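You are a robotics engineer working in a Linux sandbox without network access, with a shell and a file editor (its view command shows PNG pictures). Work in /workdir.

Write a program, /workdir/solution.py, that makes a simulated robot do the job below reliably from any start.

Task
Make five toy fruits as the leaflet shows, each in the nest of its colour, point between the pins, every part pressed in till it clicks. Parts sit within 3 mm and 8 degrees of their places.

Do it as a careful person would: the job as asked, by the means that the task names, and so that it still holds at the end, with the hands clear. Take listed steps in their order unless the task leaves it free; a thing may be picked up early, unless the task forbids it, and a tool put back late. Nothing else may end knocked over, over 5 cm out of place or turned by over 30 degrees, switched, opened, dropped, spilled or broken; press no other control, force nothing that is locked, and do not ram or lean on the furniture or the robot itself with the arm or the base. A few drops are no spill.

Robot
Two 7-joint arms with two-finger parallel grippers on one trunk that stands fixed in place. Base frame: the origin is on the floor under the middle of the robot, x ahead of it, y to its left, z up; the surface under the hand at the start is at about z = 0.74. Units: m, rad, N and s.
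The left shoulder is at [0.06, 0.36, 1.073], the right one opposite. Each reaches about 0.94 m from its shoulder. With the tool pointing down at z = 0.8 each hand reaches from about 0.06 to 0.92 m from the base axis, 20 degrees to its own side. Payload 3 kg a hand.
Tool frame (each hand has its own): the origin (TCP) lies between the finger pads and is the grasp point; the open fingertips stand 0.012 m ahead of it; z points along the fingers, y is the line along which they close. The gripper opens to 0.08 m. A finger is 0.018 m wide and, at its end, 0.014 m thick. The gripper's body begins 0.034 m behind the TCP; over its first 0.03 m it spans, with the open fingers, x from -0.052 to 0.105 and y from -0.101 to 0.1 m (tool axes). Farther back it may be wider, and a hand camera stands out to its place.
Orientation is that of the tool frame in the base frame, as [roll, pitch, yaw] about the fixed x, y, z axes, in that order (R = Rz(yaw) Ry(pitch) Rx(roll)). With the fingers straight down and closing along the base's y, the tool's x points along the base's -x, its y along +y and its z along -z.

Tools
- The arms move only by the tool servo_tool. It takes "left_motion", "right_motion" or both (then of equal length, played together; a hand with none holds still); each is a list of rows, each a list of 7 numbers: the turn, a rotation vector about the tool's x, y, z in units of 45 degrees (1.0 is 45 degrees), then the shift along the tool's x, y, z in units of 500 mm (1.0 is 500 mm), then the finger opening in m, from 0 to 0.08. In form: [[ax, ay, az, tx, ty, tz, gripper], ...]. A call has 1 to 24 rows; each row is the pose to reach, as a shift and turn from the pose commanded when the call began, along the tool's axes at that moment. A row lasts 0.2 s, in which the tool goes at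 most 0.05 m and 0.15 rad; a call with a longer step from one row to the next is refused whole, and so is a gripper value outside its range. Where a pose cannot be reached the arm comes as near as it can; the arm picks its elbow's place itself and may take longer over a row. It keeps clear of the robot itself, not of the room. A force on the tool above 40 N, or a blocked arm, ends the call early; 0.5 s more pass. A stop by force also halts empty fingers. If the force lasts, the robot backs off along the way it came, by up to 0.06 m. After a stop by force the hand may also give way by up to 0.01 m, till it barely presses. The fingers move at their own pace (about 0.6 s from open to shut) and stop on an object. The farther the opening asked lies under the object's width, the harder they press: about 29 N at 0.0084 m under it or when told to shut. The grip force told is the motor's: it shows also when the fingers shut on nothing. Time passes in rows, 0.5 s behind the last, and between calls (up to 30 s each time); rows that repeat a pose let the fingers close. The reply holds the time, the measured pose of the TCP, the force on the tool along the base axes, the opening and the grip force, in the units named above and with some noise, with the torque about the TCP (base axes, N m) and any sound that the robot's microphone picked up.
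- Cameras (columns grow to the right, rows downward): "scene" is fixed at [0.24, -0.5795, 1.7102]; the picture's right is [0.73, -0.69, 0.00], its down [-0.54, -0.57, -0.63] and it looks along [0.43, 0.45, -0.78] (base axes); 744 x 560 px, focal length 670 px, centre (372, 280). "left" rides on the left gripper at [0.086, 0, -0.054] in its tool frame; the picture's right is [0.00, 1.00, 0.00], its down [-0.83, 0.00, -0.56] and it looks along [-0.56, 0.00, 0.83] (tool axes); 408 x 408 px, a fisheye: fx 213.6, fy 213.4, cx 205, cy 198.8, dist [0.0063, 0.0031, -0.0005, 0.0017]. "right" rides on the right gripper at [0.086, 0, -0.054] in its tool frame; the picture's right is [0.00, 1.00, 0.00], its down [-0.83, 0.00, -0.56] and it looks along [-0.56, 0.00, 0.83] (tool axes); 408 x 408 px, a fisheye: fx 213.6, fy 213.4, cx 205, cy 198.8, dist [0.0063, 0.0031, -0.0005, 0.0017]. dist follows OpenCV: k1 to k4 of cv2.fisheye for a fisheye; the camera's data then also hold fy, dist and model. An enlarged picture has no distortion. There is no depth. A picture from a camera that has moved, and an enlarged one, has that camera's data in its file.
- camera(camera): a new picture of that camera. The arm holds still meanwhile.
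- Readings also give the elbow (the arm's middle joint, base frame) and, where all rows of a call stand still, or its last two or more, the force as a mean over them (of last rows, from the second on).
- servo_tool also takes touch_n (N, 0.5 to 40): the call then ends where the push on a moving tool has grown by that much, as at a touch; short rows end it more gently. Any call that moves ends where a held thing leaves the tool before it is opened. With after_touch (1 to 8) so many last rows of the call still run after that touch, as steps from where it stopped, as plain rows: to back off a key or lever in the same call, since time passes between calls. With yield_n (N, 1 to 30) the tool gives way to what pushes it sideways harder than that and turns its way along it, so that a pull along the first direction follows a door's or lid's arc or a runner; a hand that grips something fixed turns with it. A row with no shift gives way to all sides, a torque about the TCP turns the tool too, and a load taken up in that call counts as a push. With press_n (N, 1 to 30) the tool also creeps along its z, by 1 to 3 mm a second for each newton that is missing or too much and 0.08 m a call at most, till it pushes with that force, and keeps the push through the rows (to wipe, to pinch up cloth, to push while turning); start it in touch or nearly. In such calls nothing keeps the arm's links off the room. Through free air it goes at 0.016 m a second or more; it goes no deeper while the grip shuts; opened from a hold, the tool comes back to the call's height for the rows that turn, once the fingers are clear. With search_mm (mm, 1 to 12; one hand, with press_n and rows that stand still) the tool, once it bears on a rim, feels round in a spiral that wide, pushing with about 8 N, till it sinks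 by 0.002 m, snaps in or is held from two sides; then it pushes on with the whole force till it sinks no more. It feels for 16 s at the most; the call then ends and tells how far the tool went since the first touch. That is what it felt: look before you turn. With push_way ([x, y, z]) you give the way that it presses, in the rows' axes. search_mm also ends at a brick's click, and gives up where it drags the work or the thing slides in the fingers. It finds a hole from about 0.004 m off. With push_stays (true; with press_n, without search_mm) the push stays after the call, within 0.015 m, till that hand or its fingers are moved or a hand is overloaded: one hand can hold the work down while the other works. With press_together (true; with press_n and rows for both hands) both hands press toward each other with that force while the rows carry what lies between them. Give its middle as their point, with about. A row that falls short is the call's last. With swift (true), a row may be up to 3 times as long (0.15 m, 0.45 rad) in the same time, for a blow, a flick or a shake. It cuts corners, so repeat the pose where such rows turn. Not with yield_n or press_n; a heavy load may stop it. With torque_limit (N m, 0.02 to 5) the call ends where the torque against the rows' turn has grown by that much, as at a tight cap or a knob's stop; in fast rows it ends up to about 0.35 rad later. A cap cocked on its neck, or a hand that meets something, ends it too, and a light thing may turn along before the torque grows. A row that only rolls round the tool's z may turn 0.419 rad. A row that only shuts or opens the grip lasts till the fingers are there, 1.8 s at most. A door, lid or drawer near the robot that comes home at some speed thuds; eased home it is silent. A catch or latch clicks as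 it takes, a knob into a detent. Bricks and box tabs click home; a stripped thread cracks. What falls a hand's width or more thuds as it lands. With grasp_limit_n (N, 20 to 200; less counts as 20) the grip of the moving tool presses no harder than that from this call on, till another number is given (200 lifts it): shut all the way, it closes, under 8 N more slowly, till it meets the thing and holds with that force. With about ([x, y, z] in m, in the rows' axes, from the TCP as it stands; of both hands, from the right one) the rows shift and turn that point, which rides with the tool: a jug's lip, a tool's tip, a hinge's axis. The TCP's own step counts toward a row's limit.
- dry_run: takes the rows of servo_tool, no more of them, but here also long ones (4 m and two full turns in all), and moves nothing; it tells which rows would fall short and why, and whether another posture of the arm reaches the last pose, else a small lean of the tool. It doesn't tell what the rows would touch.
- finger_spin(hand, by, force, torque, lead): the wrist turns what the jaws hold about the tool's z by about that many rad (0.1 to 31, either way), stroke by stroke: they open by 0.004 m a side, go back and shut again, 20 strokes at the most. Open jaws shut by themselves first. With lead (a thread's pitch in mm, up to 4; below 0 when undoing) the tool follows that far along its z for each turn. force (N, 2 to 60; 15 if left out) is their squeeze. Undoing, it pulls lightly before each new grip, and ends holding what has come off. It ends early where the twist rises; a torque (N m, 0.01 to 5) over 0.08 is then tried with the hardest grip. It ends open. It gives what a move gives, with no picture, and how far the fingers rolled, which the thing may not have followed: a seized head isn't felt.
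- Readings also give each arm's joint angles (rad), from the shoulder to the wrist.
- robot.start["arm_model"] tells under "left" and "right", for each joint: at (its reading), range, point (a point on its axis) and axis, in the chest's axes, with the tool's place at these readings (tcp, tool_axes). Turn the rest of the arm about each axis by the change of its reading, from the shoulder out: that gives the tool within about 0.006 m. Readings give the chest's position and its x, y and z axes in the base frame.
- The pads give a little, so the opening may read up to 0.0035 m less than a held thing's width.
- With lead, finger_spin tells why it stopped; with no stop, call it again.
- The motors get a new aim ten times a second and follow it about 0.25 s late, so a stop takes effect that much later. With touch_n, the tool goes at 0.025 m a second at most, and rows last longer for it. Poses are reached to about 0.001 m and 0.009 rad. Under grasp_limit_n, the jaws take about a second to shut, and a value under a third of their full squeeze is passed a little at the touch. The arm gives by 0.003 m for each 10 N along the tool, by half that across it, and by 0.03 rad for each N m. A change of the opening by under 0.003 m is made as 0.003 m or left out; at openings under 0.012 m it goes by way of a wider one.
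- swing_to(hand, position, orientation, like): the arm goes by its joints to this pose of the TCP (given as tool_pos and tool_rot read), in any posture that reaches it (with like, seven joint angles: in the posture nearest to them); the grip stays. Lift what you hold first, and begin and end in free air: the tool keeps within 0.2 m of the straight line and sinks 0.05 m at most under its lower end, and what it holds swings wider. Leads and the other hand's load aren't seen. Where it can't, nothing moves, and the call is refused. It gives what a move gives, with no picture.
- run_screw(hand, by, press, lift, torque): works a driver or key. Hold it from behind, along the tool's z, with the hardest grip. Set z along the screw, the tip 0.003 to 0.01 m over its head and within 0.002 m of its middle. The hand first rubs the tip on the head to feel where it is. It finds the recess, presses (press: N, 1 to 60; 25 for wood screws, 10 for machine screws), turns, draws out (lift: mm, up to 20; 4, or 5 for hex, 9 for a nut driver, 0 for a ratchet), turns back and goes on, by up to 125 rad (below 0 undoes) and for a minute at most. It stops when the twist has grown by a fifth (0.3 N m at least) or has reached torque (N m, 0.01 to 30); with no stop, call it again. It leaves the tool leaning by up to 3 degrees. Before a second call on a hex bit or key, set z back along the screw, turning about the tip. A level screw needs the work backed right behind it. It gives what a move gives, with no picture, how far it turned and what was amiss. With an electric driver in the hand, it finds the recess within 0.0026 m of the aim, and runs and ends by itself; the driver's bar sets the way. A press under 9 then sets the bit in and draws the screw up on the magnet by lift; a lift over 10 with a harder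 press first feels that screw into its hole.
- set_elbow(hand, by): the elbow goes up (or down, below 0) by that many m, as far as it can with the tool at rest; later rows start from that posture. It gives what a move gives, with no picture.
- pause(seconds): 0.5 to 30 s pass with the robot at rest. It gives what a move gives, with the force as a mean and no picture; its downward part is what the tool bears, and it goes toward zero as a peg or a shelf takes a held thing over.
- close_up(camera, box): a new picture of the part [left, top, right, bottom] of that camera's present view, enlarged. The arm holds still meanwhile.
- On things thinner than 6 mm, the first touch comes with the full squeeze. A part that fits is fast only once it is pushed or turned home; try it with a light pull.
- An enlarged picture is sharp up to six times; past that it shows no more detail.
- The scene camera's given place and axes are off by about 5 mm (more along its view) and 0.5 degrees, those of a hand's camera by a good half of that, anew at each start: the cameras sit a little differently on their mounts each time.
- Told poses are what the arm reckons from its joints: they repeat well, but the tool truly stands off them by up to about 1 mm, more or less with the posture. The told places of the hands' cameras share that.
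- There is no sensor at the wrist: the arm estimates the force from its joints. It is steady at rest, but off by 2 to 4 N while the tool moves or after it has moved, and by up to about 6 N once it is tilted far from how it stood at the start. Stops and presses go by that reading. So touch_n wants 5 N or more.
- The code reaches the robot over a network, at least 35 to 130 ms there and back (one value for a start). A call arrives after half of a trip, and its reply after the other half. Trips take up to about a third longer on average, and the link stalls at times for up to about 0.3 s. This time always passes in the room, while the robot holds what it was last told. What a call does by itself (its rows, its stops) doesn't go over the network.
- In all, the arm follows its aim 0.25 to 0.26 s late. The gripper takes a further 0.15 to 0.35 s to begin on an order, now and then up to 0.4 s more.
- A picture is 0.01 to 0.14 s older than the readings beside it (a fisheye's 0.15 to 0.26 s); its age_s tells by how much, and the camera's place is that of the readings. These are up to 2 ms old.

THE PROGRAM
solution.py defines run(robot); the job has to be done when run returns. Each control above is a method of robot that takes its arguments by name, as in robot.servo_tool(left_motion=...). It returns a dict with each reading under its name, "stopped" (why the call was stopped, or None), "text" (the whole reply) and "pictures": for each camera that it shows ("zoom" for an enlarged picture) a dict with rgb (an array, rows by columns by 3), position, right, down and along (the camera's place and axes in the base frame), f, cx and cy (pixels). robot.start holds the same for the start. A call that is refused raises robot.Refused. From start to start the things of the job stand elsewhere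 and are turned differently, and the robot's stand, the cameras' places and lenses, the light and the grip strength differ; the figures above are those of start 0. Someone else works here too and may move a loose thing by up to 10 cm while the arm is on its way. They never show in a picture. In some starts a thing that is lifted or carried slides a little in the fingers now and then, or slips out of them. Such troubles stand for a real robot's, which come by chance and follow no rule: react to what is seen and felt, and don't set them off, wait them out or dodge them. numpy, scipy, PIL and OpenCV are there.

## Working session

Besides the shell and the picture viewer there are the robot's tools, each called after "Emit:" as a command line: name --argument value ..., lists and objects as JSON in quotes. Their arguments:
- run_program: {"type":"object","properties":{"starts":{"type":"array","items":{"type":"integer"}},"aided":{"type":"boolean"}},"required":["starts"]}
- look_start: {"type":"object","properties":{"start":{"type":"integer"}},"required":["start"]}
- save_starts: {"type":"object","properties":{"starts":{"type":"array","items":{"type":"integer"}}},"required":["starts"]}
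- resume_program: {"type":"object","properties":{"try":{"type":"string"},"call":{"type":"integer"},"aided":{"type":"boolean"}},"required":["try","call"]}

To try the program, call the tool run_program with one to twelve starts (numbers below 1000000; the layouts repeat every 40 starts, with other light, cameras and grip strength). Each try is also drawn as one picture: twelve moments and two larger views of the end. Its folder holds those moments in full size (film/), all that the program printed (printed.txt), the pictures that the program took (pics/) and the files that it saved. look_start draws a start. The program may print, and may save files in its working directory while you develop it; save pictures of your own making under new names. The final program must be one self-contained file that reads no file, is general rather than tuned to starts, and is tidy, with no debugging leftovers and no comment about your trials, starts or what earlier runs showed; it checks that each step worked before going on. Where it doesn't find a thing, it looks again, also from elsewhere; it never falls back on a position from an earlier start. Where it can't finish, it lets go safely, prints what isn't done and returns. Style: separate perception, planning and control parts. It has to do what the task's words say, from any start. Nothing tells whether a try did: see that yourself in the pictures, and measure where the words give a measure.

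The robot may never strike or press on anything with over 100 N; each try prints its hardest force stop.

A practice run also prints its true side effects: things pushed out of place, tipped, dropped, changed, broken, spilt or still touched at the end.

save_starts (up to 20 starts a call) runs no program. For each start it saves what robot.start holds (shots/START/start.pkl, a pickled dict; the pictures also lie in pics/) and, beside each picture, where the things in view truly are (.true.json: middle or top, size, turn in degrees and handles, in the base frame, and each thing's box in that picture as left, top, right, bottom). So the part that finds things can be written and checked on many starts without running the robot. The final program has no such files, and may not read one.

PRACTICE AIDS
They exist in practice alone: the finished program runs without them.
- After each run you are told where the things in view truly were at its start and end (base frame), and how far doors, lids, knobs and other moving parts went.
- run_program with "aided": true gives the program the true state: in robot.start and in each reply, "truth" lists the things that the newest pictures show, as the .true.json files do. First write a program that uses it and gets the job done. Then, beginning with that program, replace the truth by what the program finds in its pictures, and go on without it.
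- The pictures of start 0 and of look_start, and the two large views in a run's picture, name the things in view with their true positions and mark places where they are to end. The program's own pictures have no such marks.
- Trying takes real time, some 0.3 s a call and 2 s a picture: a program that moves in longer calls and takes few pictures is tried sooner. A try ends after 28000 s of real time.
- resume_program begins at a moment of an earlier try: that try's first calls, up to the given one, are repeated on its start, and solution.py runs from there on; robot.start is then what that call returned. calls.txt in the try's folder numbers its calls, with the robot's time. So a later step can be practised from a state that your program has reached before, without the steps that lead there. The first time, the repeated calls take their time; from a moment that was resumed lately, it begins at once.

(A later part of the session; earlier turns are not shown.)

```bash
cd /workdir; ls; ls dev; wc -l src/*; cat build.sh; cat src/p0*.py src/p1*.py
```

```text
build.sh
dev
log.txt
pics
runs
shots
solution.py
src
src_v2
src_v3
src_v4
src_v5
src_v6
start0
base.py
c1.py
c2.py
c3.py
cal.py
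col.py
dr.py
e1.py
e10.py
e2.py
e3.py
e4.py
e5.py
e6.py
e7.py
e8.py
e9.py
ed.py
extra.py
fit.py
fit_shell.py
fit_sprig.py
hook.py
lg.py
lib.py
log.txt
m7.npy
mont.py
mounts.pk
ov.py
restfit.py
scene.py
sm.py
st1.py
t1.py
t2.py
t3.py
t4.py
t5.py
t6.py
t7.py
t8.py
x_common.py
x_drop.py
x_drop2.py
x_fliptest.py
x_fork.py
x_head.py
x_init.py
x_lean.py
x_loop.py
x_stuck.py
x_upside.py
x_vee.py
   90 src/p0_head.py
   87 src/p1_models.py
  419 src/p2_vision.py
  624 src/p3_plan.py
  177 src/p4_control.py
  493 src/p5_job.py
 1890 total
#!/bin/bash
# usage: build.sh [dev [save]]
cd /workdir
cat src/p[0-5]*.py > solution.py
if [ "$1" = dev ]; then
  echo "SAVE_VIEWS = $([ "$2" = save ] && echo True || echo False)" >> solution.py
  echo "WRAP = 'calibrate_cameras locate_leaflet locate_jig survey glimpse inspect confirm check_grip pick stand_back set_down place press_home recover advance finish hand_over push'.split()" >> solution.py
  [ -f dev/extra.py ] && cat dev/extra.py >> solution.py
  cat dev/hook.py >> solution.py
fi
python3 -c "import ast;ast.parse(open('/workdir/solution.py').read())" && wc -l solution.py
"""Assemble five toy fruits (back shell, leaf sprig, face shell) in the nests of a jig.

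Perception fits shape models to the pictures of the hand cameras, planning chooses arms and
grasps, and control moves the hands. The job at the end of the file puts them together: a
part counts as fitted once it has been seen on its seat and heard to click.

Poses are 4 x 4 matrices in the base frame; lengths are in m, angles in degrees.
"""
import copy
import itertools
from collections import Counter
from dataclasses import dataclass, field

import cv2
import numpy as np
from scipy.ndimage import gaussian_filter1d
from scipy.optimize import linear_sum_assignment
from scipy.signal import lfilter
from scipy.spatial import cKDTree
from scipy.spatial.transform import Rotation

MM = 0.001


# ---------------------------------------------------------------------------------------
# Geometry
# ---------------------------------------------------------------------------------------

def rigid(position=(0, 0, 0), rotation=np.eye(3)):
    pose = np.eye(4)
    pose[:3, :3], pose[:3, 3] = rotation, position
    return pose


def shift(x=0.0, y=0.0, z=0.0):
    return rigid((x, y, z))


def turn(axis, degrees):
    return rigid(rotation=Rotation.from_euler(axis, degrees, degrees=True).as_matrix())


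def twist(six):
    """The pose for a shift in mm followed by a rotation vector in degrees."""
    return rigid(six[:3] * MM, cv2.Rodrigues(np.radians(six[3:]))[0])


def inverse(pose):
    return rigid(-pose[:3, 3] @ pose[:3, :3], pose[:3, :3].T)


def transform(pose, points):
    return points @ pose[:3, :3].T + pose[:3, 3]


def rotation_vector(pose):
    return Rotation.from_matrix(pose[:3, :3]).as_rotvec(degrees=True)


def distance(a, b):
    return np.linalg.norm(a[:3, 3] - b[:3, 3])


def angle(a, b):
    return np.linalg.norm(rotation_vector(inverse(a) @ b))


def heading(pose):
    return np.degrees(np.arctan2(pose[1, 0], pose[0, 0]))


def lean(pose):
    """How far the pose's z axis is off the upward vertical."""
    return np.degrees(np.arccos(np.clip(pose[2, 2], -1, 1)))


def tool_lean(tool):
    return 180 - lean(tool)


def lies_level(tool):
    return tool_lean(tool) > 65


def unit(vectors):
    return vectors / (np.linalg.norm(vectors, axis=-1, keepdims=True) + 1e-12)


def grid(*axes):
    return np.stack(np.meshgrid(*axes, indexing="ij"), -1).reshape(-1, len(axes))


# ---------------------------------------------------------------------------------------
# Shapes of the parts, the jig and the hand
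#
# A part's frame has x toward the fruit's point and z up as the part lies in the finished
# fruit. A shell's origin is the middle of its round rim; a sprig's lies between its stems.
# ---------------------------------------------------------------------------------------

SHELL_RADIUS = 17.1 * MM
TABLE_Z = 0.74
LABEL_Z = TABLE_Z + 12 * MM
PART_Z = TABLE_Z + 20 * MM
WORK_X, WORK_Y = (0.3, 1.0), (-0.7, 0.5)
LEAFLET_SIZE, LEAFLET_LEAN = (0.42, 0.3), 28.5
NEST_PITCH = 62 * MM
NEST_FROM_LABEL = shift(44.5 * MM, 0, 18 * MM)
SEAT_ON_BACK = {"sprig": shift(-20 * MM, 0, 1 * MM), "face": shift(0, 0, 1.3 * MM)}

HAND_DOWN = turn("y", 180)
CAMERA_MOUNT = shift(0.086, 0, -0.054) @ turn("y", -34.2) @ turn("z", 90)
FINGERTIP, PAD_MIDDLE = 12 * MM, 3 * MM


def shell_points(hollow_up):
    """Surface points of a half shell: a sphere drawn out to a point, with two notches."""
    def profile(azimuth):
        cone = np.arccos(17 / 23.8)
        flank = 17 / np.cos(np.clip(cone - np.abs(azimuth), 0, None))
        return np.minimum(flank, 23.2)

    along, around = grid(np.radians(np.arange(0, 180.1, 0.75)),
                         np.radians(np.arange(0, 180.1, 1.0))).T
    rim = np.c_[np.cos(along), np.sin(along)] * profile(along)[:, None]
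    points = np.c_[rim[:, 0], rim[:, 1] * np.cos(around), rim[:, 1] * np.sin(around)]
    edge = points[points[:, 2] < 1e-6]
    rings = [edge * (1 - inset / 17) for inset in np.linspace(0, 2, 7)]
    if hollow_up:
        points[:, 2] = np.minimum(points[:, 2], 15.7)
        rings += [edge * (1 - inset / 17) - [0, 0, lip]
                  for inset, lip in grid([0.8, 1.4, 2.0], [0.4, 0.8])]
    else:
        groove = 0.64 * np.exp(-(points[:, 1] / 1.9) ** 2) * np.clip(points[:, 2] / 5, 0, 1)
        points *= (1 - groove / 17)[:, None]
    points = np.vstack([points] + rings)

    sin, cos = np.sin(np.radians(24)), np.cos(np.radians(24))
    across = np.abs(points[:, 1]) * cos + points[:, 0] * sin
    depth = np.maximum(points[:, 2], 0) + 1e-3
    widen = np.maximum(3.4 / np.hypot(across, depth) - 1, 0) * (points[:, 0] < 0)
    points += widen[:, None] * np.c_[across * sin, across * cos * np.sign(points[:, 1]),
                                     depth * (points[:, 2] >= 0)]
    return points * [1, 1, -1 if hollow_up else 1] * SHELL_RADIUS / 17


def sprig_points():
    """Surface points of a sprig: a U-shaped stalk with a leaf at each end."""
    knots = np.array([[9.43, 0, 3.3], [9.09, 3.03, 3.22], [6.98, 5.59, 2.71], [1.79, 7.88, 2.01]])
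    x, y, radius = (np.interp(np.linspace(0, 3, 60), range(4), k) for k in knots.T)
    tangent = unit(gaussian_filter1d(np.c_[x, y], 5, axis=0, order=1, mode="nearest"))
    tangent[0] = 0, 1
    ring = np.linspace(0, 2 * np.pi, 100, endpoint=False)[:, None]
    stalk = np.stack([x + radius * tangent[:, 1] * np.cos(ring),
                      y - radius * tangent[:, 0] * np.cos(ring), radius * np.sin(ring)], -1)

    t = np.linspace(0, 1, 90)
    width = np.interp(t, np.linspace(0, 1, 8), [1.89, 3.8, 5.07, 5.46, 4.9, 3.57, 1.9, 0.15])
    root, tip = np.r_[knots[3, :2], 0], np.array([-14.33, 19.82, -0.29])
    side = unit(np.cross(tip - root, [0, 0, 1]))
    leaf = root + t[:, None] * (tip - root) + (width * np.cos(ring))[..., None] * side
    leaf[..., 2] += 5.4 * t * (1 - t) + 1.46 * np.sqrt(width / 5) * np.sin(ring)
    half = np.vstack([stalk.reshape(-1, 3), leaf.reshape(-1, 3)])
    return np.vstack([half, half * [1, -1, 1]]) * MM


def finger_clouds(opening):
    """Corner points of each finger in the tool's frame, with a margin."""
    tip = grid([-0.010, 0.010], [-0.002, 0.015], [-0.007, 0.013])
    root = grid([-0.013, 0.013], [0.015, 0.03], [-0.034])
    corners = np.vstack([tip, root]) + [0, opening / 2, 0]
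    return [corners, corners * [1, -1, 1]]


def thin_out(points, spacing):
    """One point for each cell of a grid: the one that lies farthest out."""
    points = points[np.argsort(-np.linalg.norm(points, axis=1))]
    return points[np.unique(np.round(points / spacing), axis=0, return_index=True)[1]]
```

```bash
cd /workdir; cat src/p3*.py
```

```text
# ---------------------------------------------------------------------------------------
# Planning
# ---------------------------------------------------------------------------------------

KINDS = ("back", "sprig", "face")


@dataclass(eq=False)
class Part:
    """A shell or a sprig, with what is known of it."""
    kind: str
    colour: str
    pose: np.ndarray = None         # where it was last seen or left
    missing: bool = True            # has to be looked for
    stray: bool = False             # has to be looked at from several sides
    hidden: bool = False            # lies as expected, though a single picture did not show that
    pressed: bool = False           # has been pressed since it was last laid down
    seated: bool = False
    failed: list = field(default_factory=list)      # grasps that did not get hold of it
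    shoves: list = field(default_factory=list)      # ways in which it would not be pushed

    def __str__(self):
        return "sprig" if self.kind == "sprig" else f"{self.colour} {self.kind} shell"

    def cloud(self):
        return transform(self.pose, SHAPES[self.kind].sparse)


@dataclass(eq=False)
class Nest:
    colour: str
    offset: float                   # to the left of the jig's middle
    parts: dict                     # those that have clicked home, by kind

    def add(self, part, seat):
        part.pose, part.seated, part.stray, part.pressed = seat, True, False, False
        self.parts[part.kind] = part

    def remove_top(self):
        _, part = self.parts.popitem()
        part.seated = False
        return part


@dataclass
class Slab:
    """A flat, rectangular thing on the table; a tray's rim stands higher than its floor."""
    pose: np.ndarray
    size: tuple
    floor: float
    rim: float
    posts: np.ndarray               # points on the pegs or blocks that stand on it

    def covers(self, point):
        return np.all(np.abs(transform(inverse(self.pose), point)[:2]) < np.array(self.size) / 2)

    def cloud(self):
        xs, ys = (np.linspace(-0.5, 0.5, int(length / 0.004)) * length for length in self.size)
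        rim = np.vstack([grid(xs, ys[[0, -1]], [self.rim]), grid(xs[[0, -1]], ys, [self.rim])])
        floor = grid(xs[::3], ys[::3], [self.floor - 3 * MM])
        return transform(self.pose, np.vstack([rim, floor, self.posts]))


def slab_under(kind, poses):
    """The tray, rest or board on which the five parts of a kind are laid out."""
    middle, sides, yaw = cv2.minAreaRect(np.float32([pose[:2, 3] / MM for pose in poses]))
    pose = shift(middle[0] * MM, middle[1] * MM, TABLE_Z) @ turn("z", yaw + 90 * (sides[0] < sides[1]))
    places = transform(inverse(pose), np.array([each[:3, 3] for each in poses])) * [1, 1, 0]
    return Slab(pose, *HOLDER_SLABS[kind], np.vstack([place + HOLDER_POSTS[kind] for place in places]))


class World:
    """What is known of the table and the things on it."""

    def __init__(self):
        self.jig = None
        self.leaflet = None
        self.nests = []
        self.layout = []            # kinds and poses of the parts as they were laid out
        self.holders = []           # the slabs on which they lay
        self.parts = [Part(kind, colour) for colour in FRUIT_COLOURS for kind in ("back", "face")]
        self.parts += [Part("sprig", "leaf") for _ in FRUIT_COLOURS]

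    def loose(self, colour):
        return [part for part in self.parts if part.colour == colour and not part.seated]

    def placed(self, without=()):
        """The parts whose places are known."""
        return [part for part in self.parts if not part.missing and part not in without]

    def joints(self):
        return sum(len(nest.parts) for nest in self.nests)

    def steps(self):
        """The steps that can be taken now, in the leaflet's order: one whole fruit, then the
        other four kind by kind."""
        return [(kind, nest) for batch in (self.nests[:1], self.nests[1:])
                for stage, kind in enumerate(KINDS) for nest in batch if len(nest.parts) == stage]

    def note_layout(self):
        """Remember where the holders stand, and order the parts from left to right."""
        self.layout = [(part.kind, part.pose) for part in self.placed()]
        for kind in KINDS:
            poses = [part.pose for part in self.placed() if part.kind == kind]
            if len(poses) == len(FRUIT_COLOURS):
                self.holders.append(slab_under(kind, poses))
        self.parts.sort(key=lambda part: np.inf if part.missing else -part.pose[1, 3])

    def part_for(self, kind, nest):
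        alike = [part for part in self.parts if part.kind == kind and part.colour in ("leaf", nest.colour)]
        return alike[self.nests.index(nest) if kind == "sprig" else 0]

    def label(self, nest):
        return self.jig @ shift(y=nest.offset)

    def seat(self, kind, nest):
        """Where a part belongs; one that goes on the back shell halves that shell's turn in the nest."""
        in_nest = self.label(nest) @ NEST_FROM_LABEL
        if kind == "back":
            return in_nest
        back = nest.parts["back"].pose
        return back @ SEAT_ON_BACK[kind] @ turn("z", heading(inverse(back) @ in_nest) / 2)

    def on_its_back(self, face, pose, within):
        """Whether a face shell at pose lies on its back shell, against which its rim doesn't show."""
        return any(other.colour == face.colour and distance(other.pose @ SEAT_ON_BACK["face"], pose) < within
                   for other in self.placed([face]))

    def intruders(self, part, seat):
        """Other loose parts that lie on a part's seat or right beside it."""
        return [other for other in self.placed([part])
                if not other.seated and distance(other.pose, seat) < 0.045]

    def slabs(self):
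        plate = [] if self.jig is None else [Slab(self.jig @ shift(0.04, 0, -0.012), *JIG_SLAB)]
        return self.holders + plate

    def floor(self, point):
        """Height of the table or of the slab under a point."""
        return TABLE_Z + max((slab.floor for slab in self.slabs() if slab.covers(point)), default=0)

    def ground(self, part):
        """Height of the floor under a part; where the part lies on it, its own underside tells best."""
        floor, underside = self.floor(part.pose[:3, 3]), part.cloud()[:, 2].min()
        return underside if underside < floor + 2 * MM else floor

    def lookalikes(self, colour, parts, margin):
        """Point clouds of what could be mistaken for a part of a colour: labels, prints, given parts."""
        clouds = [transform(self.label(nest), LABEL_CORNERS * MM)
                  for nest in self.nests if nest.colour == colour]
        clouds += [part.cloud() for part in parts if part.colour == colour]
        clouds = [cloud + margin * unit(cloud - cloud.mean(0)) for cloud in clouds]
        if self.leaflet is not None:
            prints = LEAFLET_POINTS[LEAFLET_POINTS[:, 2] > 0.03]
            clouds.append(transform(self.leaflet @ turn("y", LEAFLET_LEAN), prints))
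        return clouds

    def assign(self, colour, sightings):
        """Match what was seen of a colour with its loose parts; those that have moved are strays."""
        parts = self.loose(colour)
        costs = np.array([[0.08 * (part.kind != kind) - 0.01 * fit.quality
                           + (0.1 if part.pose is None else min(distance(part.pose, fit.pose), 0.1))
                           for kind, fit in sightings] for part in parts])
        matches = dict(zip(*linear_sum_assignment(costs.reshape(len(parts), len(sightings)))))
        for index, part in enumerate(parts):
            if index not in matches:
                part.missing = True
                continue
            kind, fit = sightings[matches[index]]
            pose = fit.pose if part.kind == kind else fit.pose @ turn("x", 180)
            if part.missing or distance(part.pose, pose) > 8 * MM or angle(part.pose, pose) > 20:
                part.stray = part.pose is not None or part.kind != kind or fit.quality < GOOD_FIT
                part.pose, part.missing = pose, False

    def obstacles(self, without=()):
        """A point cloud of everything that the hand should not touch, the table apart."""
        clouds = [thing.cloud() for thing in self.placed(without) + self.slabs()]
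        if self.jig is not None:
            clouds.append(transform(self.jig, JIG_POINTS))
        if self.leaflet is not None:
            clouds.append(transform(self.leaflet @ turn("y", LEAFLET_LEAN), LEAFLET_POINTS))
        return np.vstack(clouds + [np.zeros((1, 3))])


def jig_points():
    """Points on the nests, their pins and the lugs that hold the plate down."""
    ring = np.radians(np.arange(0, 360, 15))
    nest = np.vstack([np.c_[17 * np.cos(ring), 17 * np.sin(ring), np.full(len(ring), -9)],
                      grid([19.6], [-10.5, 10.5], [-2])]) * MM
    lugs = grid(np.linspace(32, 56, 5), [-178, -168, 168, 178], [-7]) * MM
    return np.vstack([transform(shift(y=y) @ NEST_FROM_LABEL, nest) for y in LABEL_OFFSETS] + [lugs])


JIG_POINTS = jig_points()
JIG_SLAB = (0.098, 0.318), 0.012, 0.012, np.zeros((0, 3))
HOLDER_SLABS = {"back": ((0.21, 0.15), 0.004, 0.014), "sprig": ((0.3, 0.044), 0.004, 0.004),
                "face": ((0.208, 0.138), 0.009, 0.009)}
HOLDER_POSTS = {"back": np.zeros((0, 3)), "face": grid([0], [0], [0.019, 0.025, 0.031]),
                "sprig": grid(np.linspace(-0.013, 0.013, 6), np.linspace(-0.013, 0.013, 6), [0.01, 0.016])}
LEAFLET_POINTS = grid([-0.005], np.linspace(-0.56, 0.56, 25) * LEAFLET_SIZE[0],
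                      np.linspace(0, LEAFLET_SIZE[1], 16))


def hand_boxes(opening):
    """Fingers, body, camera and wrist as boxes (pose, half sizes) in the tool's frame."""
    boxes = [(shift(0, 0, -0.067), (0.030, 0.104, 0.036)),
             (shift(-0.038, 0, -0.075), (0.017, 0.025, 0.032)),
             (CAMERA_MOUNT @ shift(z=-0.014), (0.025, 0.025, 0.018)),
             (shift(0, 0, -0.2), (0.055, 0.055, 0.11))]
    for side in (-1, 1):
        boxes += [(shift(0, side * (opening / 2 + 0.007), 0.003), (0.0085, 0.007, 0.009)),
                  (shift(0, side * (opening / 2 + 0.011), -0.007) @ turn("x", side * 27)
                   @ shift(z=-0.012), (0.0105, 0.0045, 0.014))]
    return boxes


def clearance(tool, opening, obstacles):
    """The least gap between the hand and the obstacles or the table."""
    gaps = []
    for pose, half in hand_boxes(opening):
        pose = tool @ pose
        outside = np.abs(transform(inverse(pose), obstacles)) - half
        gaps.append(np.min(np.linalg.norm(np.maximum(outside, 0), axis=1)
                           + np.minimum(outside.max(1), 0)))
        gaps.append(pose[2, 3] - np.abs(pose[2, :3]) @ half - TABLE_Z + 3 * MM)
    return min(gaps)


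class Arm:
    """The reach of one arm and the range of its last joint, from the robot's own model."""

    def __init__(self, start, side):
        model = start["arm_model"][side]
        chest = rigid(start["chest position"], np.array(start["chest axes"]).T)
        joints = transform(chest, np.array(model["point"]))
        tool = chest @ rigid(model["tcp"], np.array(model["tool_axes"]).T)
        self.side = side
        self.shoulder = joints[1]
        self.length = np.linalg.norm(joints[3] - joints[1]) + np.linalg.norm(joints[5] - joints[3])
        wrist = transform(inverse(tool), joints[5])
        self.wrist_aside, self.wrist_back = np.hypot(*wrist[:2]), wrist[2]
        sense = np.sign(model["axis"][6][2])
        self.middle_yaw = (heading(tool @ HAND_DOWN) - self.bearing(tool)
                           + sense * np.degrees(np.mean(model["range"][6]) - model["at"][6]))
        self.yaw_range = np.degrees(np.ptp(model["range"][6])) / 2 - 10

    def bearing(self, tool):
        x, y, _ = tool[:3, 3] - self.shoulder
        return np.degrees(np.arctan2(y, x))

    def easiest_yaw(self, tool):
        """The middle of the wrist's range; a tool that lies nearly level is turned by the forearm."""
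        return 0 if lies_level(tool) else self.bearing(tool) + self.middle_yaw

    def yaw(self, tool):
        """The tool's turn about the vertical, unwound the way the wrist has to make it."""
        x, y, z, w = Rotation.from_matrix((tool @ HAND_DOWN)[:3, :3]).as_quat()
        middle = self.easiest_yaw(tool)
        return middle + (np.degrees(2 * np.arctan2(z, w)) - middle + 180) % 360 - 180

    def reserve(self, tool):
        """How much farther the arm could stretch; below 0 if it cannot take the pose."""
        if abs(self.yaw(tool) - self.easiest_yaw(tool)) > self.yaw_range:
            return -1.0
        x, y, z = transform(inverse(tool), self.shoulder)
        return self.length - np.hypot(np.hypot(x, y) - self.wrist_aside, z - self.wrist_back)

    def between(self, start, end):
        """Poses from start to end, a row apart, easing in and out."""
        yaws = self.yaw(start), self.yaw(end)
        first, last = (turn("z", -yaw) @ pose for yaw, pose in zip(yaws, (start, end)))
        swing = rotation_vector(inverse(first) @ last)
        rows = max(distance(start, end) / 0.03, (abs(yaws[1] - yaws[0]) + np.linalg.norm(swing)) / 5.4)
        shares = np.linspace(0, 1, int(rows) + 2)[1:]
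        return [rigid(start[:3, 3] + s * (end - start)[:3, 3],
                      (turn("z", yaws[0] + s * (yaws[1] - yaws[0])) @ first
                       @ twist(np.r_[0, 0, 0, s * swing]))[:3, :3])
                for s in shares ** 2 * (3 - 2 * shares)]


TRAVEL_Z = TABLE_Z + 0.09
LOOK_DISTANCE = 0.058


def look_pose(tool, point):
    """The tool, turned as given, stood back so that its camera sees a point past the fingers."""
    return rigid(point, tool[:3, :3]) @ shift(z=-LOOK_DISTANCE)


def plan_looks(arm, point, obstacles):
    """Up to three poses that show a point from different sides, and how good a set they are."""
    bearing = arm.bearing(rigid(point))
    options = []
    for yaw, tilt in grid(np.arange(-140, 141, 20), [0, 15, 30, 45]):
        tool = turn("z", bearing) @ turn("y", -tilt) @ turn("z", yaw) @ HAND_DOWN
        tool = look_pose(tool, point) @ shift(z=-0.015)
        sight = unit((tool @ CAMERA_MOUNT)[:3, 3] - point)
        if sight[2] > 0.5 and arm.reserve(tool) > 5 * MM and clearance(tool, 0.08, obstacles) > 0.012:
            options.append((tool, sight, 0.002 * (tilt + 0.5 * abs(yaw))))
    best = (-np.inf, [])
    for chosen in itertools.combinations(options, min(3, len(options))):
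        tools, sights, costs = zip(*chosen) if chosen else ((), (), ())
        apart = min((np.linalg.norm(a - b) for a, b in itertools.combinations(sights, 2)), default=-1)
        if min(apart, 0.7) - sum(costs) > best[0]:
            best = (min(apart, 0.7) - sum(costs), sorted(tools, key=arm.yaw))
    return best


def route(arm, start, end, opening, obstacles):
    """Corners of a way over the things on the table, drawn back from whatever is in the way."""
    if distance(start, end) < 0.02 and angle(start, end) < 15:
< truncated lines 314-336 >
...at
    azimuths: tuple = (0,)          # turns about the part's z at which the pads still fit
    corner: float = 0.0             # how far the line lies off the pads' middle, toward their leading corners
    pitches: tuple = tuple(range(-180, 180, 5))     # turns of the fingers about the line


def point_hold(azimuth):
    """A hold between the point of a shell and its round side."""
    x, y, _ = transform(turn("z", -azimuth), np.array([23.2 * MM, 0, 0]))
    width = SHELL_RADIUS + abs(y)
    return Hold(shift(x / 2, y - np.sign(y) * width / 2), 6.5 * MM, width, (azimuth,))


SHELL_AZIMUTHS = (0, -12, 12, -22, 22, -42, 42)
DEEP_HOLD = Hold(shift(), 6.5 * MM, 2 * SHELL_RADIUS, SHELL_AZIMUTHS)
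TIP_HOLD = Hold(shift(z=MM), 10 * MM, 2 * SHELL_RADIUS, SHELL_AZIMUTHS)
LEAF_HOLD = Hold(shift(-10 * MM, 0, 0.5 * MM), PAD_MIDDLE, 39.7 * MM)
EDGE_HOLD = Hold(shift(-8 * MM, 0, 0.9 * MM), PAD_MIDDLE, 39 * MM, corner=8.5 * MM)
# The corner of a slanting finger fits into the bend of the stalk, even of a sprig that lies upside down.
STALK_HOLD = Hold(shift(9.3 * MM) @ turn("z", 90), 8.5 * MM, 6.6 * MM, (0, -20, 20), corner=7 * MM,
                  pitches=tuple(side * slant - turned for slant in (30, 25, 35, 20, 40)
                                for side, turned in ((1, 0), (-1, 0), (1, 180), (-1, -180))))
# Holds that only serve to fetch a part out of a tight spot.
POINT_HOLDS = [point_hold(azimuth) for azimuth in (-66, 66, 90)]
FLAT_HOLD = Hold(shift(7 * MM) @ turn("x", 90), 6 * MM, 6.6 * MM)
SINGLE_LEAF_HOLDS = [Hold(shift(-15.8 * MM, side * 7.4 * MM, 1.2 * MM), PAD_MIDDLE, 11 * MM, (-36.5 * side,))
                     for side in (-1, 1)]
# Holds in which a part can be laid on its seat.
SEATING_HOLDS = {"back": [DEEP_HOLD], "sprig": [LEAF_HOLD, EDGE_HOLD], "face": [TIP_HOLD]}
# The giver's hold and azimuth, and the taker's, whose fingers pass each other in a handover.
HANDOVERS = {(DEEP_HOLD, 42): (DEEP_HOLD, -42), (DEEP_HOLD, -42): (DEEP_HOLD, 42),
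             (LEAF_HOLD, 0): (STALK_HOLD, 0)}
HANDOVERS.update({(STALK_HOLD, azimuth): (LEAF_HOLD, 0) for azimuth in STALK_HOLD.azimuths})


@dataclass(frozen=True)
class Grasp:
    """A hold as one hand takes it; the angles turn the tool from straight above the part."""
    side: str
    hold: Hold
    azimuth: float
    pitch: float
    flipped: bool
    roll: float = 0.0               # levels the fingers on a part that lies aslant

    def line(self, pose):
        """The frame whose y axis is the line on which the pads bear."""
        return pose @ turn("z", self.azimuth) @ self.hold.point

    def tool(self, pose, floor=0.0):
        """The tool's pose on a part that lies at pose, with the fingertips clear of the floor."""
        beside = -self.hold.corner * np.sign(np.sin(np.radians(2 * self.pitch)).round(6))
        tool = (self.line(pose) @ turn("x", self.roll) @ turn("y", self.pitch) @ shift(beside)
                @ turn("z", 180 * self.flipped) @ HAND_DOWN @ shift(z=-self.hold.depth))
        shallowest = FINGERTIP - 0.5 * MM - self.hold.depth
        return tool @ shift(z=-np.clip(floor + 0.7 * MM - self.lowest(tool), 0, shallowest))

    def lowest(self, tool):
        """The height of the lowest corner of the open fingertips."""
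        half = self.hold.width / 2 + 0.015
        return tool[2, 3] + tool[2, 2] * FINGERTIP - np.abs(tool[2, :2]) @ [0.008, half]

    def resemblance(self, other):
        if self.hold is not other.hold or abs(self.azimuth - other.azimuth) > 15:
            return 0
        posture = (self.side, self.flipped) == (other.side, other.flipped)
        return 1 + (posture and abs(self.pitch - other.pitch) < 8)


@dataclass
class Transfer:
    """One pick and the place to which the part is then taken."""
    grasp: Grasp
    target: str                     # "seat", "table" or "other hand"
    goal: np.ndarray                # of the part
    cost: float


def reach_cost(arm, tool):
    reserve = arm.reserve(tool)
    return np.inf if reserve < 2 * MM else max(0, 0.02 - reserve) / MM * 2.5


def best_opening(tool, width, obstacles):
    """The opening that shares the room fairly between a part and its neighbours, and that room."""
    openings = width + np.array([9, 7, 5, 3.5]) * MM
    rooms = [min((opening - width) / 2, clearance(tool, opening, obstacles)) for opening in openings]
    return openings[np.argmax(rooms)], max(rooms)


def crowding_cost(tool, width, obstacles):
    """How tight the room is for the hand, at a part and where it stands to look at it."""
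    gap = min(clearance(tool, width + 4 * MM, obstacles),
              clearance(tool @ shift(z=-LOOK_DISTANCE), 0.06, obstacles))
    return np.inf if gap < -4 * MM else max(0, 2.5 * MM - gap) / MM * 15


def free_place(world, part):
    """A place on the bare table in front of the jig."""
    others = [pose for _, pose in world.layout] + [other.pose for other in world.placed([part])]
    places = [world.jig @ shift(x, y) for x, y in grid([-0.1, -0.14, -0.18], np.linspace(-0.1, 0.2, 7))]
    return min(places, key=lambda place: abs(place[1, 3]) + 0.5 * distance(place, world.jig)
               + 10 * max(0, 0.13 - min((distance(place, pose) for pose in others), default=1)))


def rest_poses(world, part):
    """Poses in which a part can lie on the bare table, either way up, with their costs."""
    place = free_place(world, part)
    rests = []
    for yaw, roll in grid(np.arange(-150, 181, 30), [0, 180]):
        pose = place @ turn("z", yaw) @ turn("x", roll)
        pose[2, 3] += TABLE_Z - transform(pose, SHAPES[part.kind].coarse)[:, 2].min()
        rests.append((abs(yaw) / 6 + roll, pose))
    return rests


def laying_cost(arm, tool):
    return reach_cost(arm, tool) + 0.2 * tool_lean(tool) if tool_lean(tool) < 55 else np.inf


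def plan_rest(world, arm, part, grip):
    """The pose in which a held part is best laid on the table."""
    options = [(cost + laying_cost(arm, pose @ inverse(grip)), pose) for cost, pose in rest_poses(world, part)
               if clearance(pose @ inverse(grip), 0.05, np.zeros((1, 3))) > -5 * MM]
    upright_hand = rigid(free_place(world, part)[:3, 3], (HAND_DOWN @ grip)[:3, :3])
    return min(options + [(1000, upright_hand)], key=lambda entry: entry[0])[1]


def plan_handover(world, arms, part, grasp):
    """The other hand's grasp on a held part, from its far side, and the part's pose as they meet:
    the hands lie level and face each other, with their cameras up and toward the robot."""
    side = next(side for side in arms if side != grasp.side)
    hold, azimuth = HANDOVERS.get((grasp.hold, grasp.azimuth), (STALK_HOLD, 0))
    far_side = 0 if abs(grasp.pitch) > 90 else 180
    place = shift(free_place(world, part)[0, 3], 0, TABLE_Z + 0.18)
    across = [0, -np.sign(arms[side].shoulder[1]), 0]
    options = []
    for pitch, flipped in itertools.product(hold.pitches, (False, True)):
        taker = Grasp(side, hold, azimuth, pitch, flipped)
        tools = [each.tool(np.eye(4), -1) for each in (grasp, taker)]
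        slant = abs((pitch - far_side + 180) % 360 - 180)
        if slant == (30 if hold is STALK_HOLD else 0):
            facing = Rotation.align_vectors([across], [tools[1][:3, 2] - tools[0][:3, 2]])[0].as_matrix()
            for roll in range(5, 360, 10):
                meeting = place @ turn("y", roll) @ rigid(rotation=facing)
                cameras = [(meeting @ tool)[:3, 0] @ unit(np.array([-1, 0, 1])) for tool in tools]
                options.append((min(cameras), taker, meeting))
    return max(options, key=lambda entry: entry[0])[1:]


def grasps(arms, part, floor):
    """Every grasp that comes at a part from above."""
    if part.kind == "sprig":
        lies_flat = (part.pose @ LEAF_HOLD.point)[2, 3] < floor + 7 * MM
        holds = [EDGE_HOLD if lies_flat else LEAF_HOLD, STALK_HOLD, FLAT_HOLD] + SINGLE_LEAF_HOLDS
    else:
        holds = [DEEP_HOLD] + POINT_HOLDS + [TIP_HOLD] * (part.kind == "face")
    for hold, azimuth in ((hold, azimuth) for hold in holds for azimuth in hold.azimuths):
        line = part.pose @ turn("z", azimuth) @ hold.point
        slant = np.degrees(np.arcsin(line[2, 1])) * np.sign(line[2, 2])
        rolls = [0.0] + [-np.clip(slant, -15, 15)] * int(abs(slant) > 4)
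        for roll, pitch in itertools.product(rolls, hold.pitches):
            if lean(line @ turn("x", roll) @ turn("y", pitch)) < 53:
                for side, flipped in itertools.product(arms, (False, True)):
                    yield Grasp(side, hold, azimuth, pitch, flipped, roll)


def picking_cost(arm, part, grasp, tool, floor):
    """How risky a grasp is: upright, level fingers that stay off the floor are best."""
    sunk = (floor - grasp.lowest(tool)) / MM
    cost = reach_cost(arm, tool) + 0.4 * tool_lean(tool) + 0.3 * abs(grasp.azimuth) + 2 * abs(grasp.roll)
    cost += 60 * abs(tool[2, 1]) + (25 * max(0, sunk - 0.5) if sunk < 2.5 else np.inf)
    if part.kind == "sprig":
        # The pads cannot catch an edge that lies on the floor.
        line = grasp.line(part.pose)
        height = (line[2, 3] - abs(line[2, 1]) * grasp.hold.width / 2 - floor) / MM
        cost += 60 * max(0, 2.5 - height) if height > 1.8 else np.inf
    if grasp.hold is STALK_HOLD:
        cost += 1.0 * abs(abs(abs(grasp.pitch) - 90) - 60)
    if grasp.hold is LEAF_HOLD:
        # A leaf's thin edge can wedge itself into a pad unless it lies aslant on it.
        cost += 1.5 * np.clip(10 - grasp.pitch, 0, 10)
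    if grasp.hold is EDGE_HOLD:
        # Flat leaves are caught by the pads' lower corners: the fingers point toward the stalk.
        cost += 200 * abs(tool[:2, 2] @ unit(part.pose[:2, 0]) - 0.31)
    return cost


def plan_transfer(world, arms, part, nest, active):
    """The cheapest next move for a part: to its seat, to the table for a new grip, or to the other
    hand, which turns it over."""
    floor = world.ground(part)
    seat = world.seat(part.kind, nest)
    rests = rest_poses(world, part)
    rested = distance(part.pose, rests[0][1]) < 0.04
    options = []
    for grasp in grasps(arms, part, floor):
        arm = arms[grasp.side]
        pick = grasp.tool(part.pose, floor)
        cost = (picking_cost(arm, part, grasp, pick, floor) + 4 * (grasp.side != active)
                + 25 * sum(map(grasp.resemblance, part.failed)))
        if cost == np.inf:
            continue
        from_part = inverse(part.pose) @ pick
        straight = abs(grasp.azimuth) < 25 and abs(grasp.pitch) <= 40 and not grasp.roll
        if straight and grasp.hold in SEATING_HOLDS[part.kind]:
            tool = seat @ from_part
            seating = reach_cost(arm, tool) + 0.8 * tool_lean(tool) + 12 * grasp.flipped
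            options.append((Transfer(grasp, "seat", seat, cost + seating), pick))
        from_behind = abs(grasp.pitch) >= (140 if part.kind == "sprig" else 155)
        if from_behind and (grasp.hold, grasp.azimuth) in HANDOVERS:
            options.append((Transfer(grasp, "other hand", None, cost + 120), pick))
        if grasp.hold is FLAT_HOLD:
            options.append((Transfer(grasp, "table", None, cost + 150), pick))
        for rest_cost, pose in rests:
            if pose[2, :3] @ from_part[:3, 2] < -0.55:
                idle = rested and abs(lean(pose) - lean(part.pose)) < 20
                resting = rest_cost + laying_cost(arm, pose @ from_part) + (200 if idle else 45)
                options.append((Transfer(grasp, "table", pose, cost + resting), pick))

    beneath = list(nest.parts.values())
    at_pick = world.obstacles([part] + (beneath if lies_near(part, seat) else []))
    at_goal = world.obstacles([part] + beneath)
    best, least, crowding = None, np.inf, {}
    for option, pick in sorted(options, key=lambda entry: entry[0].cost):
        if option.cost >= least:
            break
        width = option.grasp.hold.width
        if option.grasp not in crowding:
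            crowding[option.grasp] = crowding_cost(pick, width, at_pick)
        option.cost += crowding[option.grasp]
        if option.cost < least and option.goal is not None:
            option.cost += crowding_cost(option.goal @ inverse(part.pose) @ pick, width, at_goal)
        if option.cost < least:
            best, least = option, option.cost
    return best


def ways_out(cloud, obstacles):
    """Yield the straight slides that give a part more room: bearing, steps and the room gained."""
    walls = cKDTree(obstacles[obstacles[:, 2] > cloud[:, 2].min() + 2 * MM, :2])
    for bearing in range(0, 360, 15):
        steps = np.linspace(0, 0.1, 11)[:, None] * turn("z", bearing)[:3, 0]
        rooms = np.array([min(walls.query((cloud + step)[:, :2])[0].min(), 0.02) for step in steps])
        passable = np.cumprod((rooms > 2 * MM) | (np.arange(11) < 2))
        last = np.argmax(rooms * passable)
        if rooms[last] * passable[last] > rooms[0] + 5 * MM:
            yield bearing, steps[:last + 1], rooms[last] - rooms[0]


def plan_push(world, arms, part):
    """A stroke with shut fingers that shoves a part into the open: the arm's side and the tool's
    first and last pose. None if there is no such stroke, or if the part sits on its holder."""
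    if any(kind != "back" and distance(part.pose, pose) < 4 * MM for kind, pose in world.layout):
        return None
    cloud, obstacles = part.cloud(), world.obstacles([part])
    middle, top = cloud.mean(0), cloud[:, 2].max()
    best = (-np.inf, None)
    for (bearing, steps, gain), yaw in itertools.product(ways_out(cloud, obstacles), (0, 180)):
        way = unit(steps[-1])
        if any(way @ tried > 0.8 for tried in part.shoves):
            continue
        x, y, _ = middle + way * (np.min((cloud - middle) @ way) - 0.013)
        for z in np.arange(world.floor(middle) + 2 * MM, top - 4 * MM, 2 * MM):
            start = shift(x, y, z + FINGERTIP) @ turn("z", bearing + yaw) @ HAND_DOWN
            stroke = [start] + [rigid(step + 4 * MM * way) @ start for step in steps]
            if all(clearance(tool, 0, obstacles) > 1.5 * MM for tool in stroke):
                for side, arm in arms.items():
                    cost = max(reach_cost(arm, tool) for tool in stroke) + 0.01 * abs(arm.yaw(start))
                    merit = (gain + min(top - z, 0.01)) / MM - len(steps) - cost
                    best = max(best, (merit, (side, start, stroke[-1])), key=lambda entry: entry[0])
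                break
    return best[1]


def agree(pose, other):
    return distance(pose, other) < 3 * MM and angle(pose, other) < 6


def lies_near(part, seat):
    return distance(part.pose, seat) < 6 * MM and angle(part.pose, seat) < 20


def lies_in_place(part, seat, clicked):
    """Whether a part lies on its seat so well that a push will take it home, or that it may stay."""
    off = inverse(seat) @ part.pose
    x, y, z = off[:3, 3] / MM
    return (np.hypot(x, y) < (3 if clicked else 2.2) and -2.5 < z < 4 and lean(off) < 7
            and abs(heading(off)) < (7 if clicked else 3.5))
```

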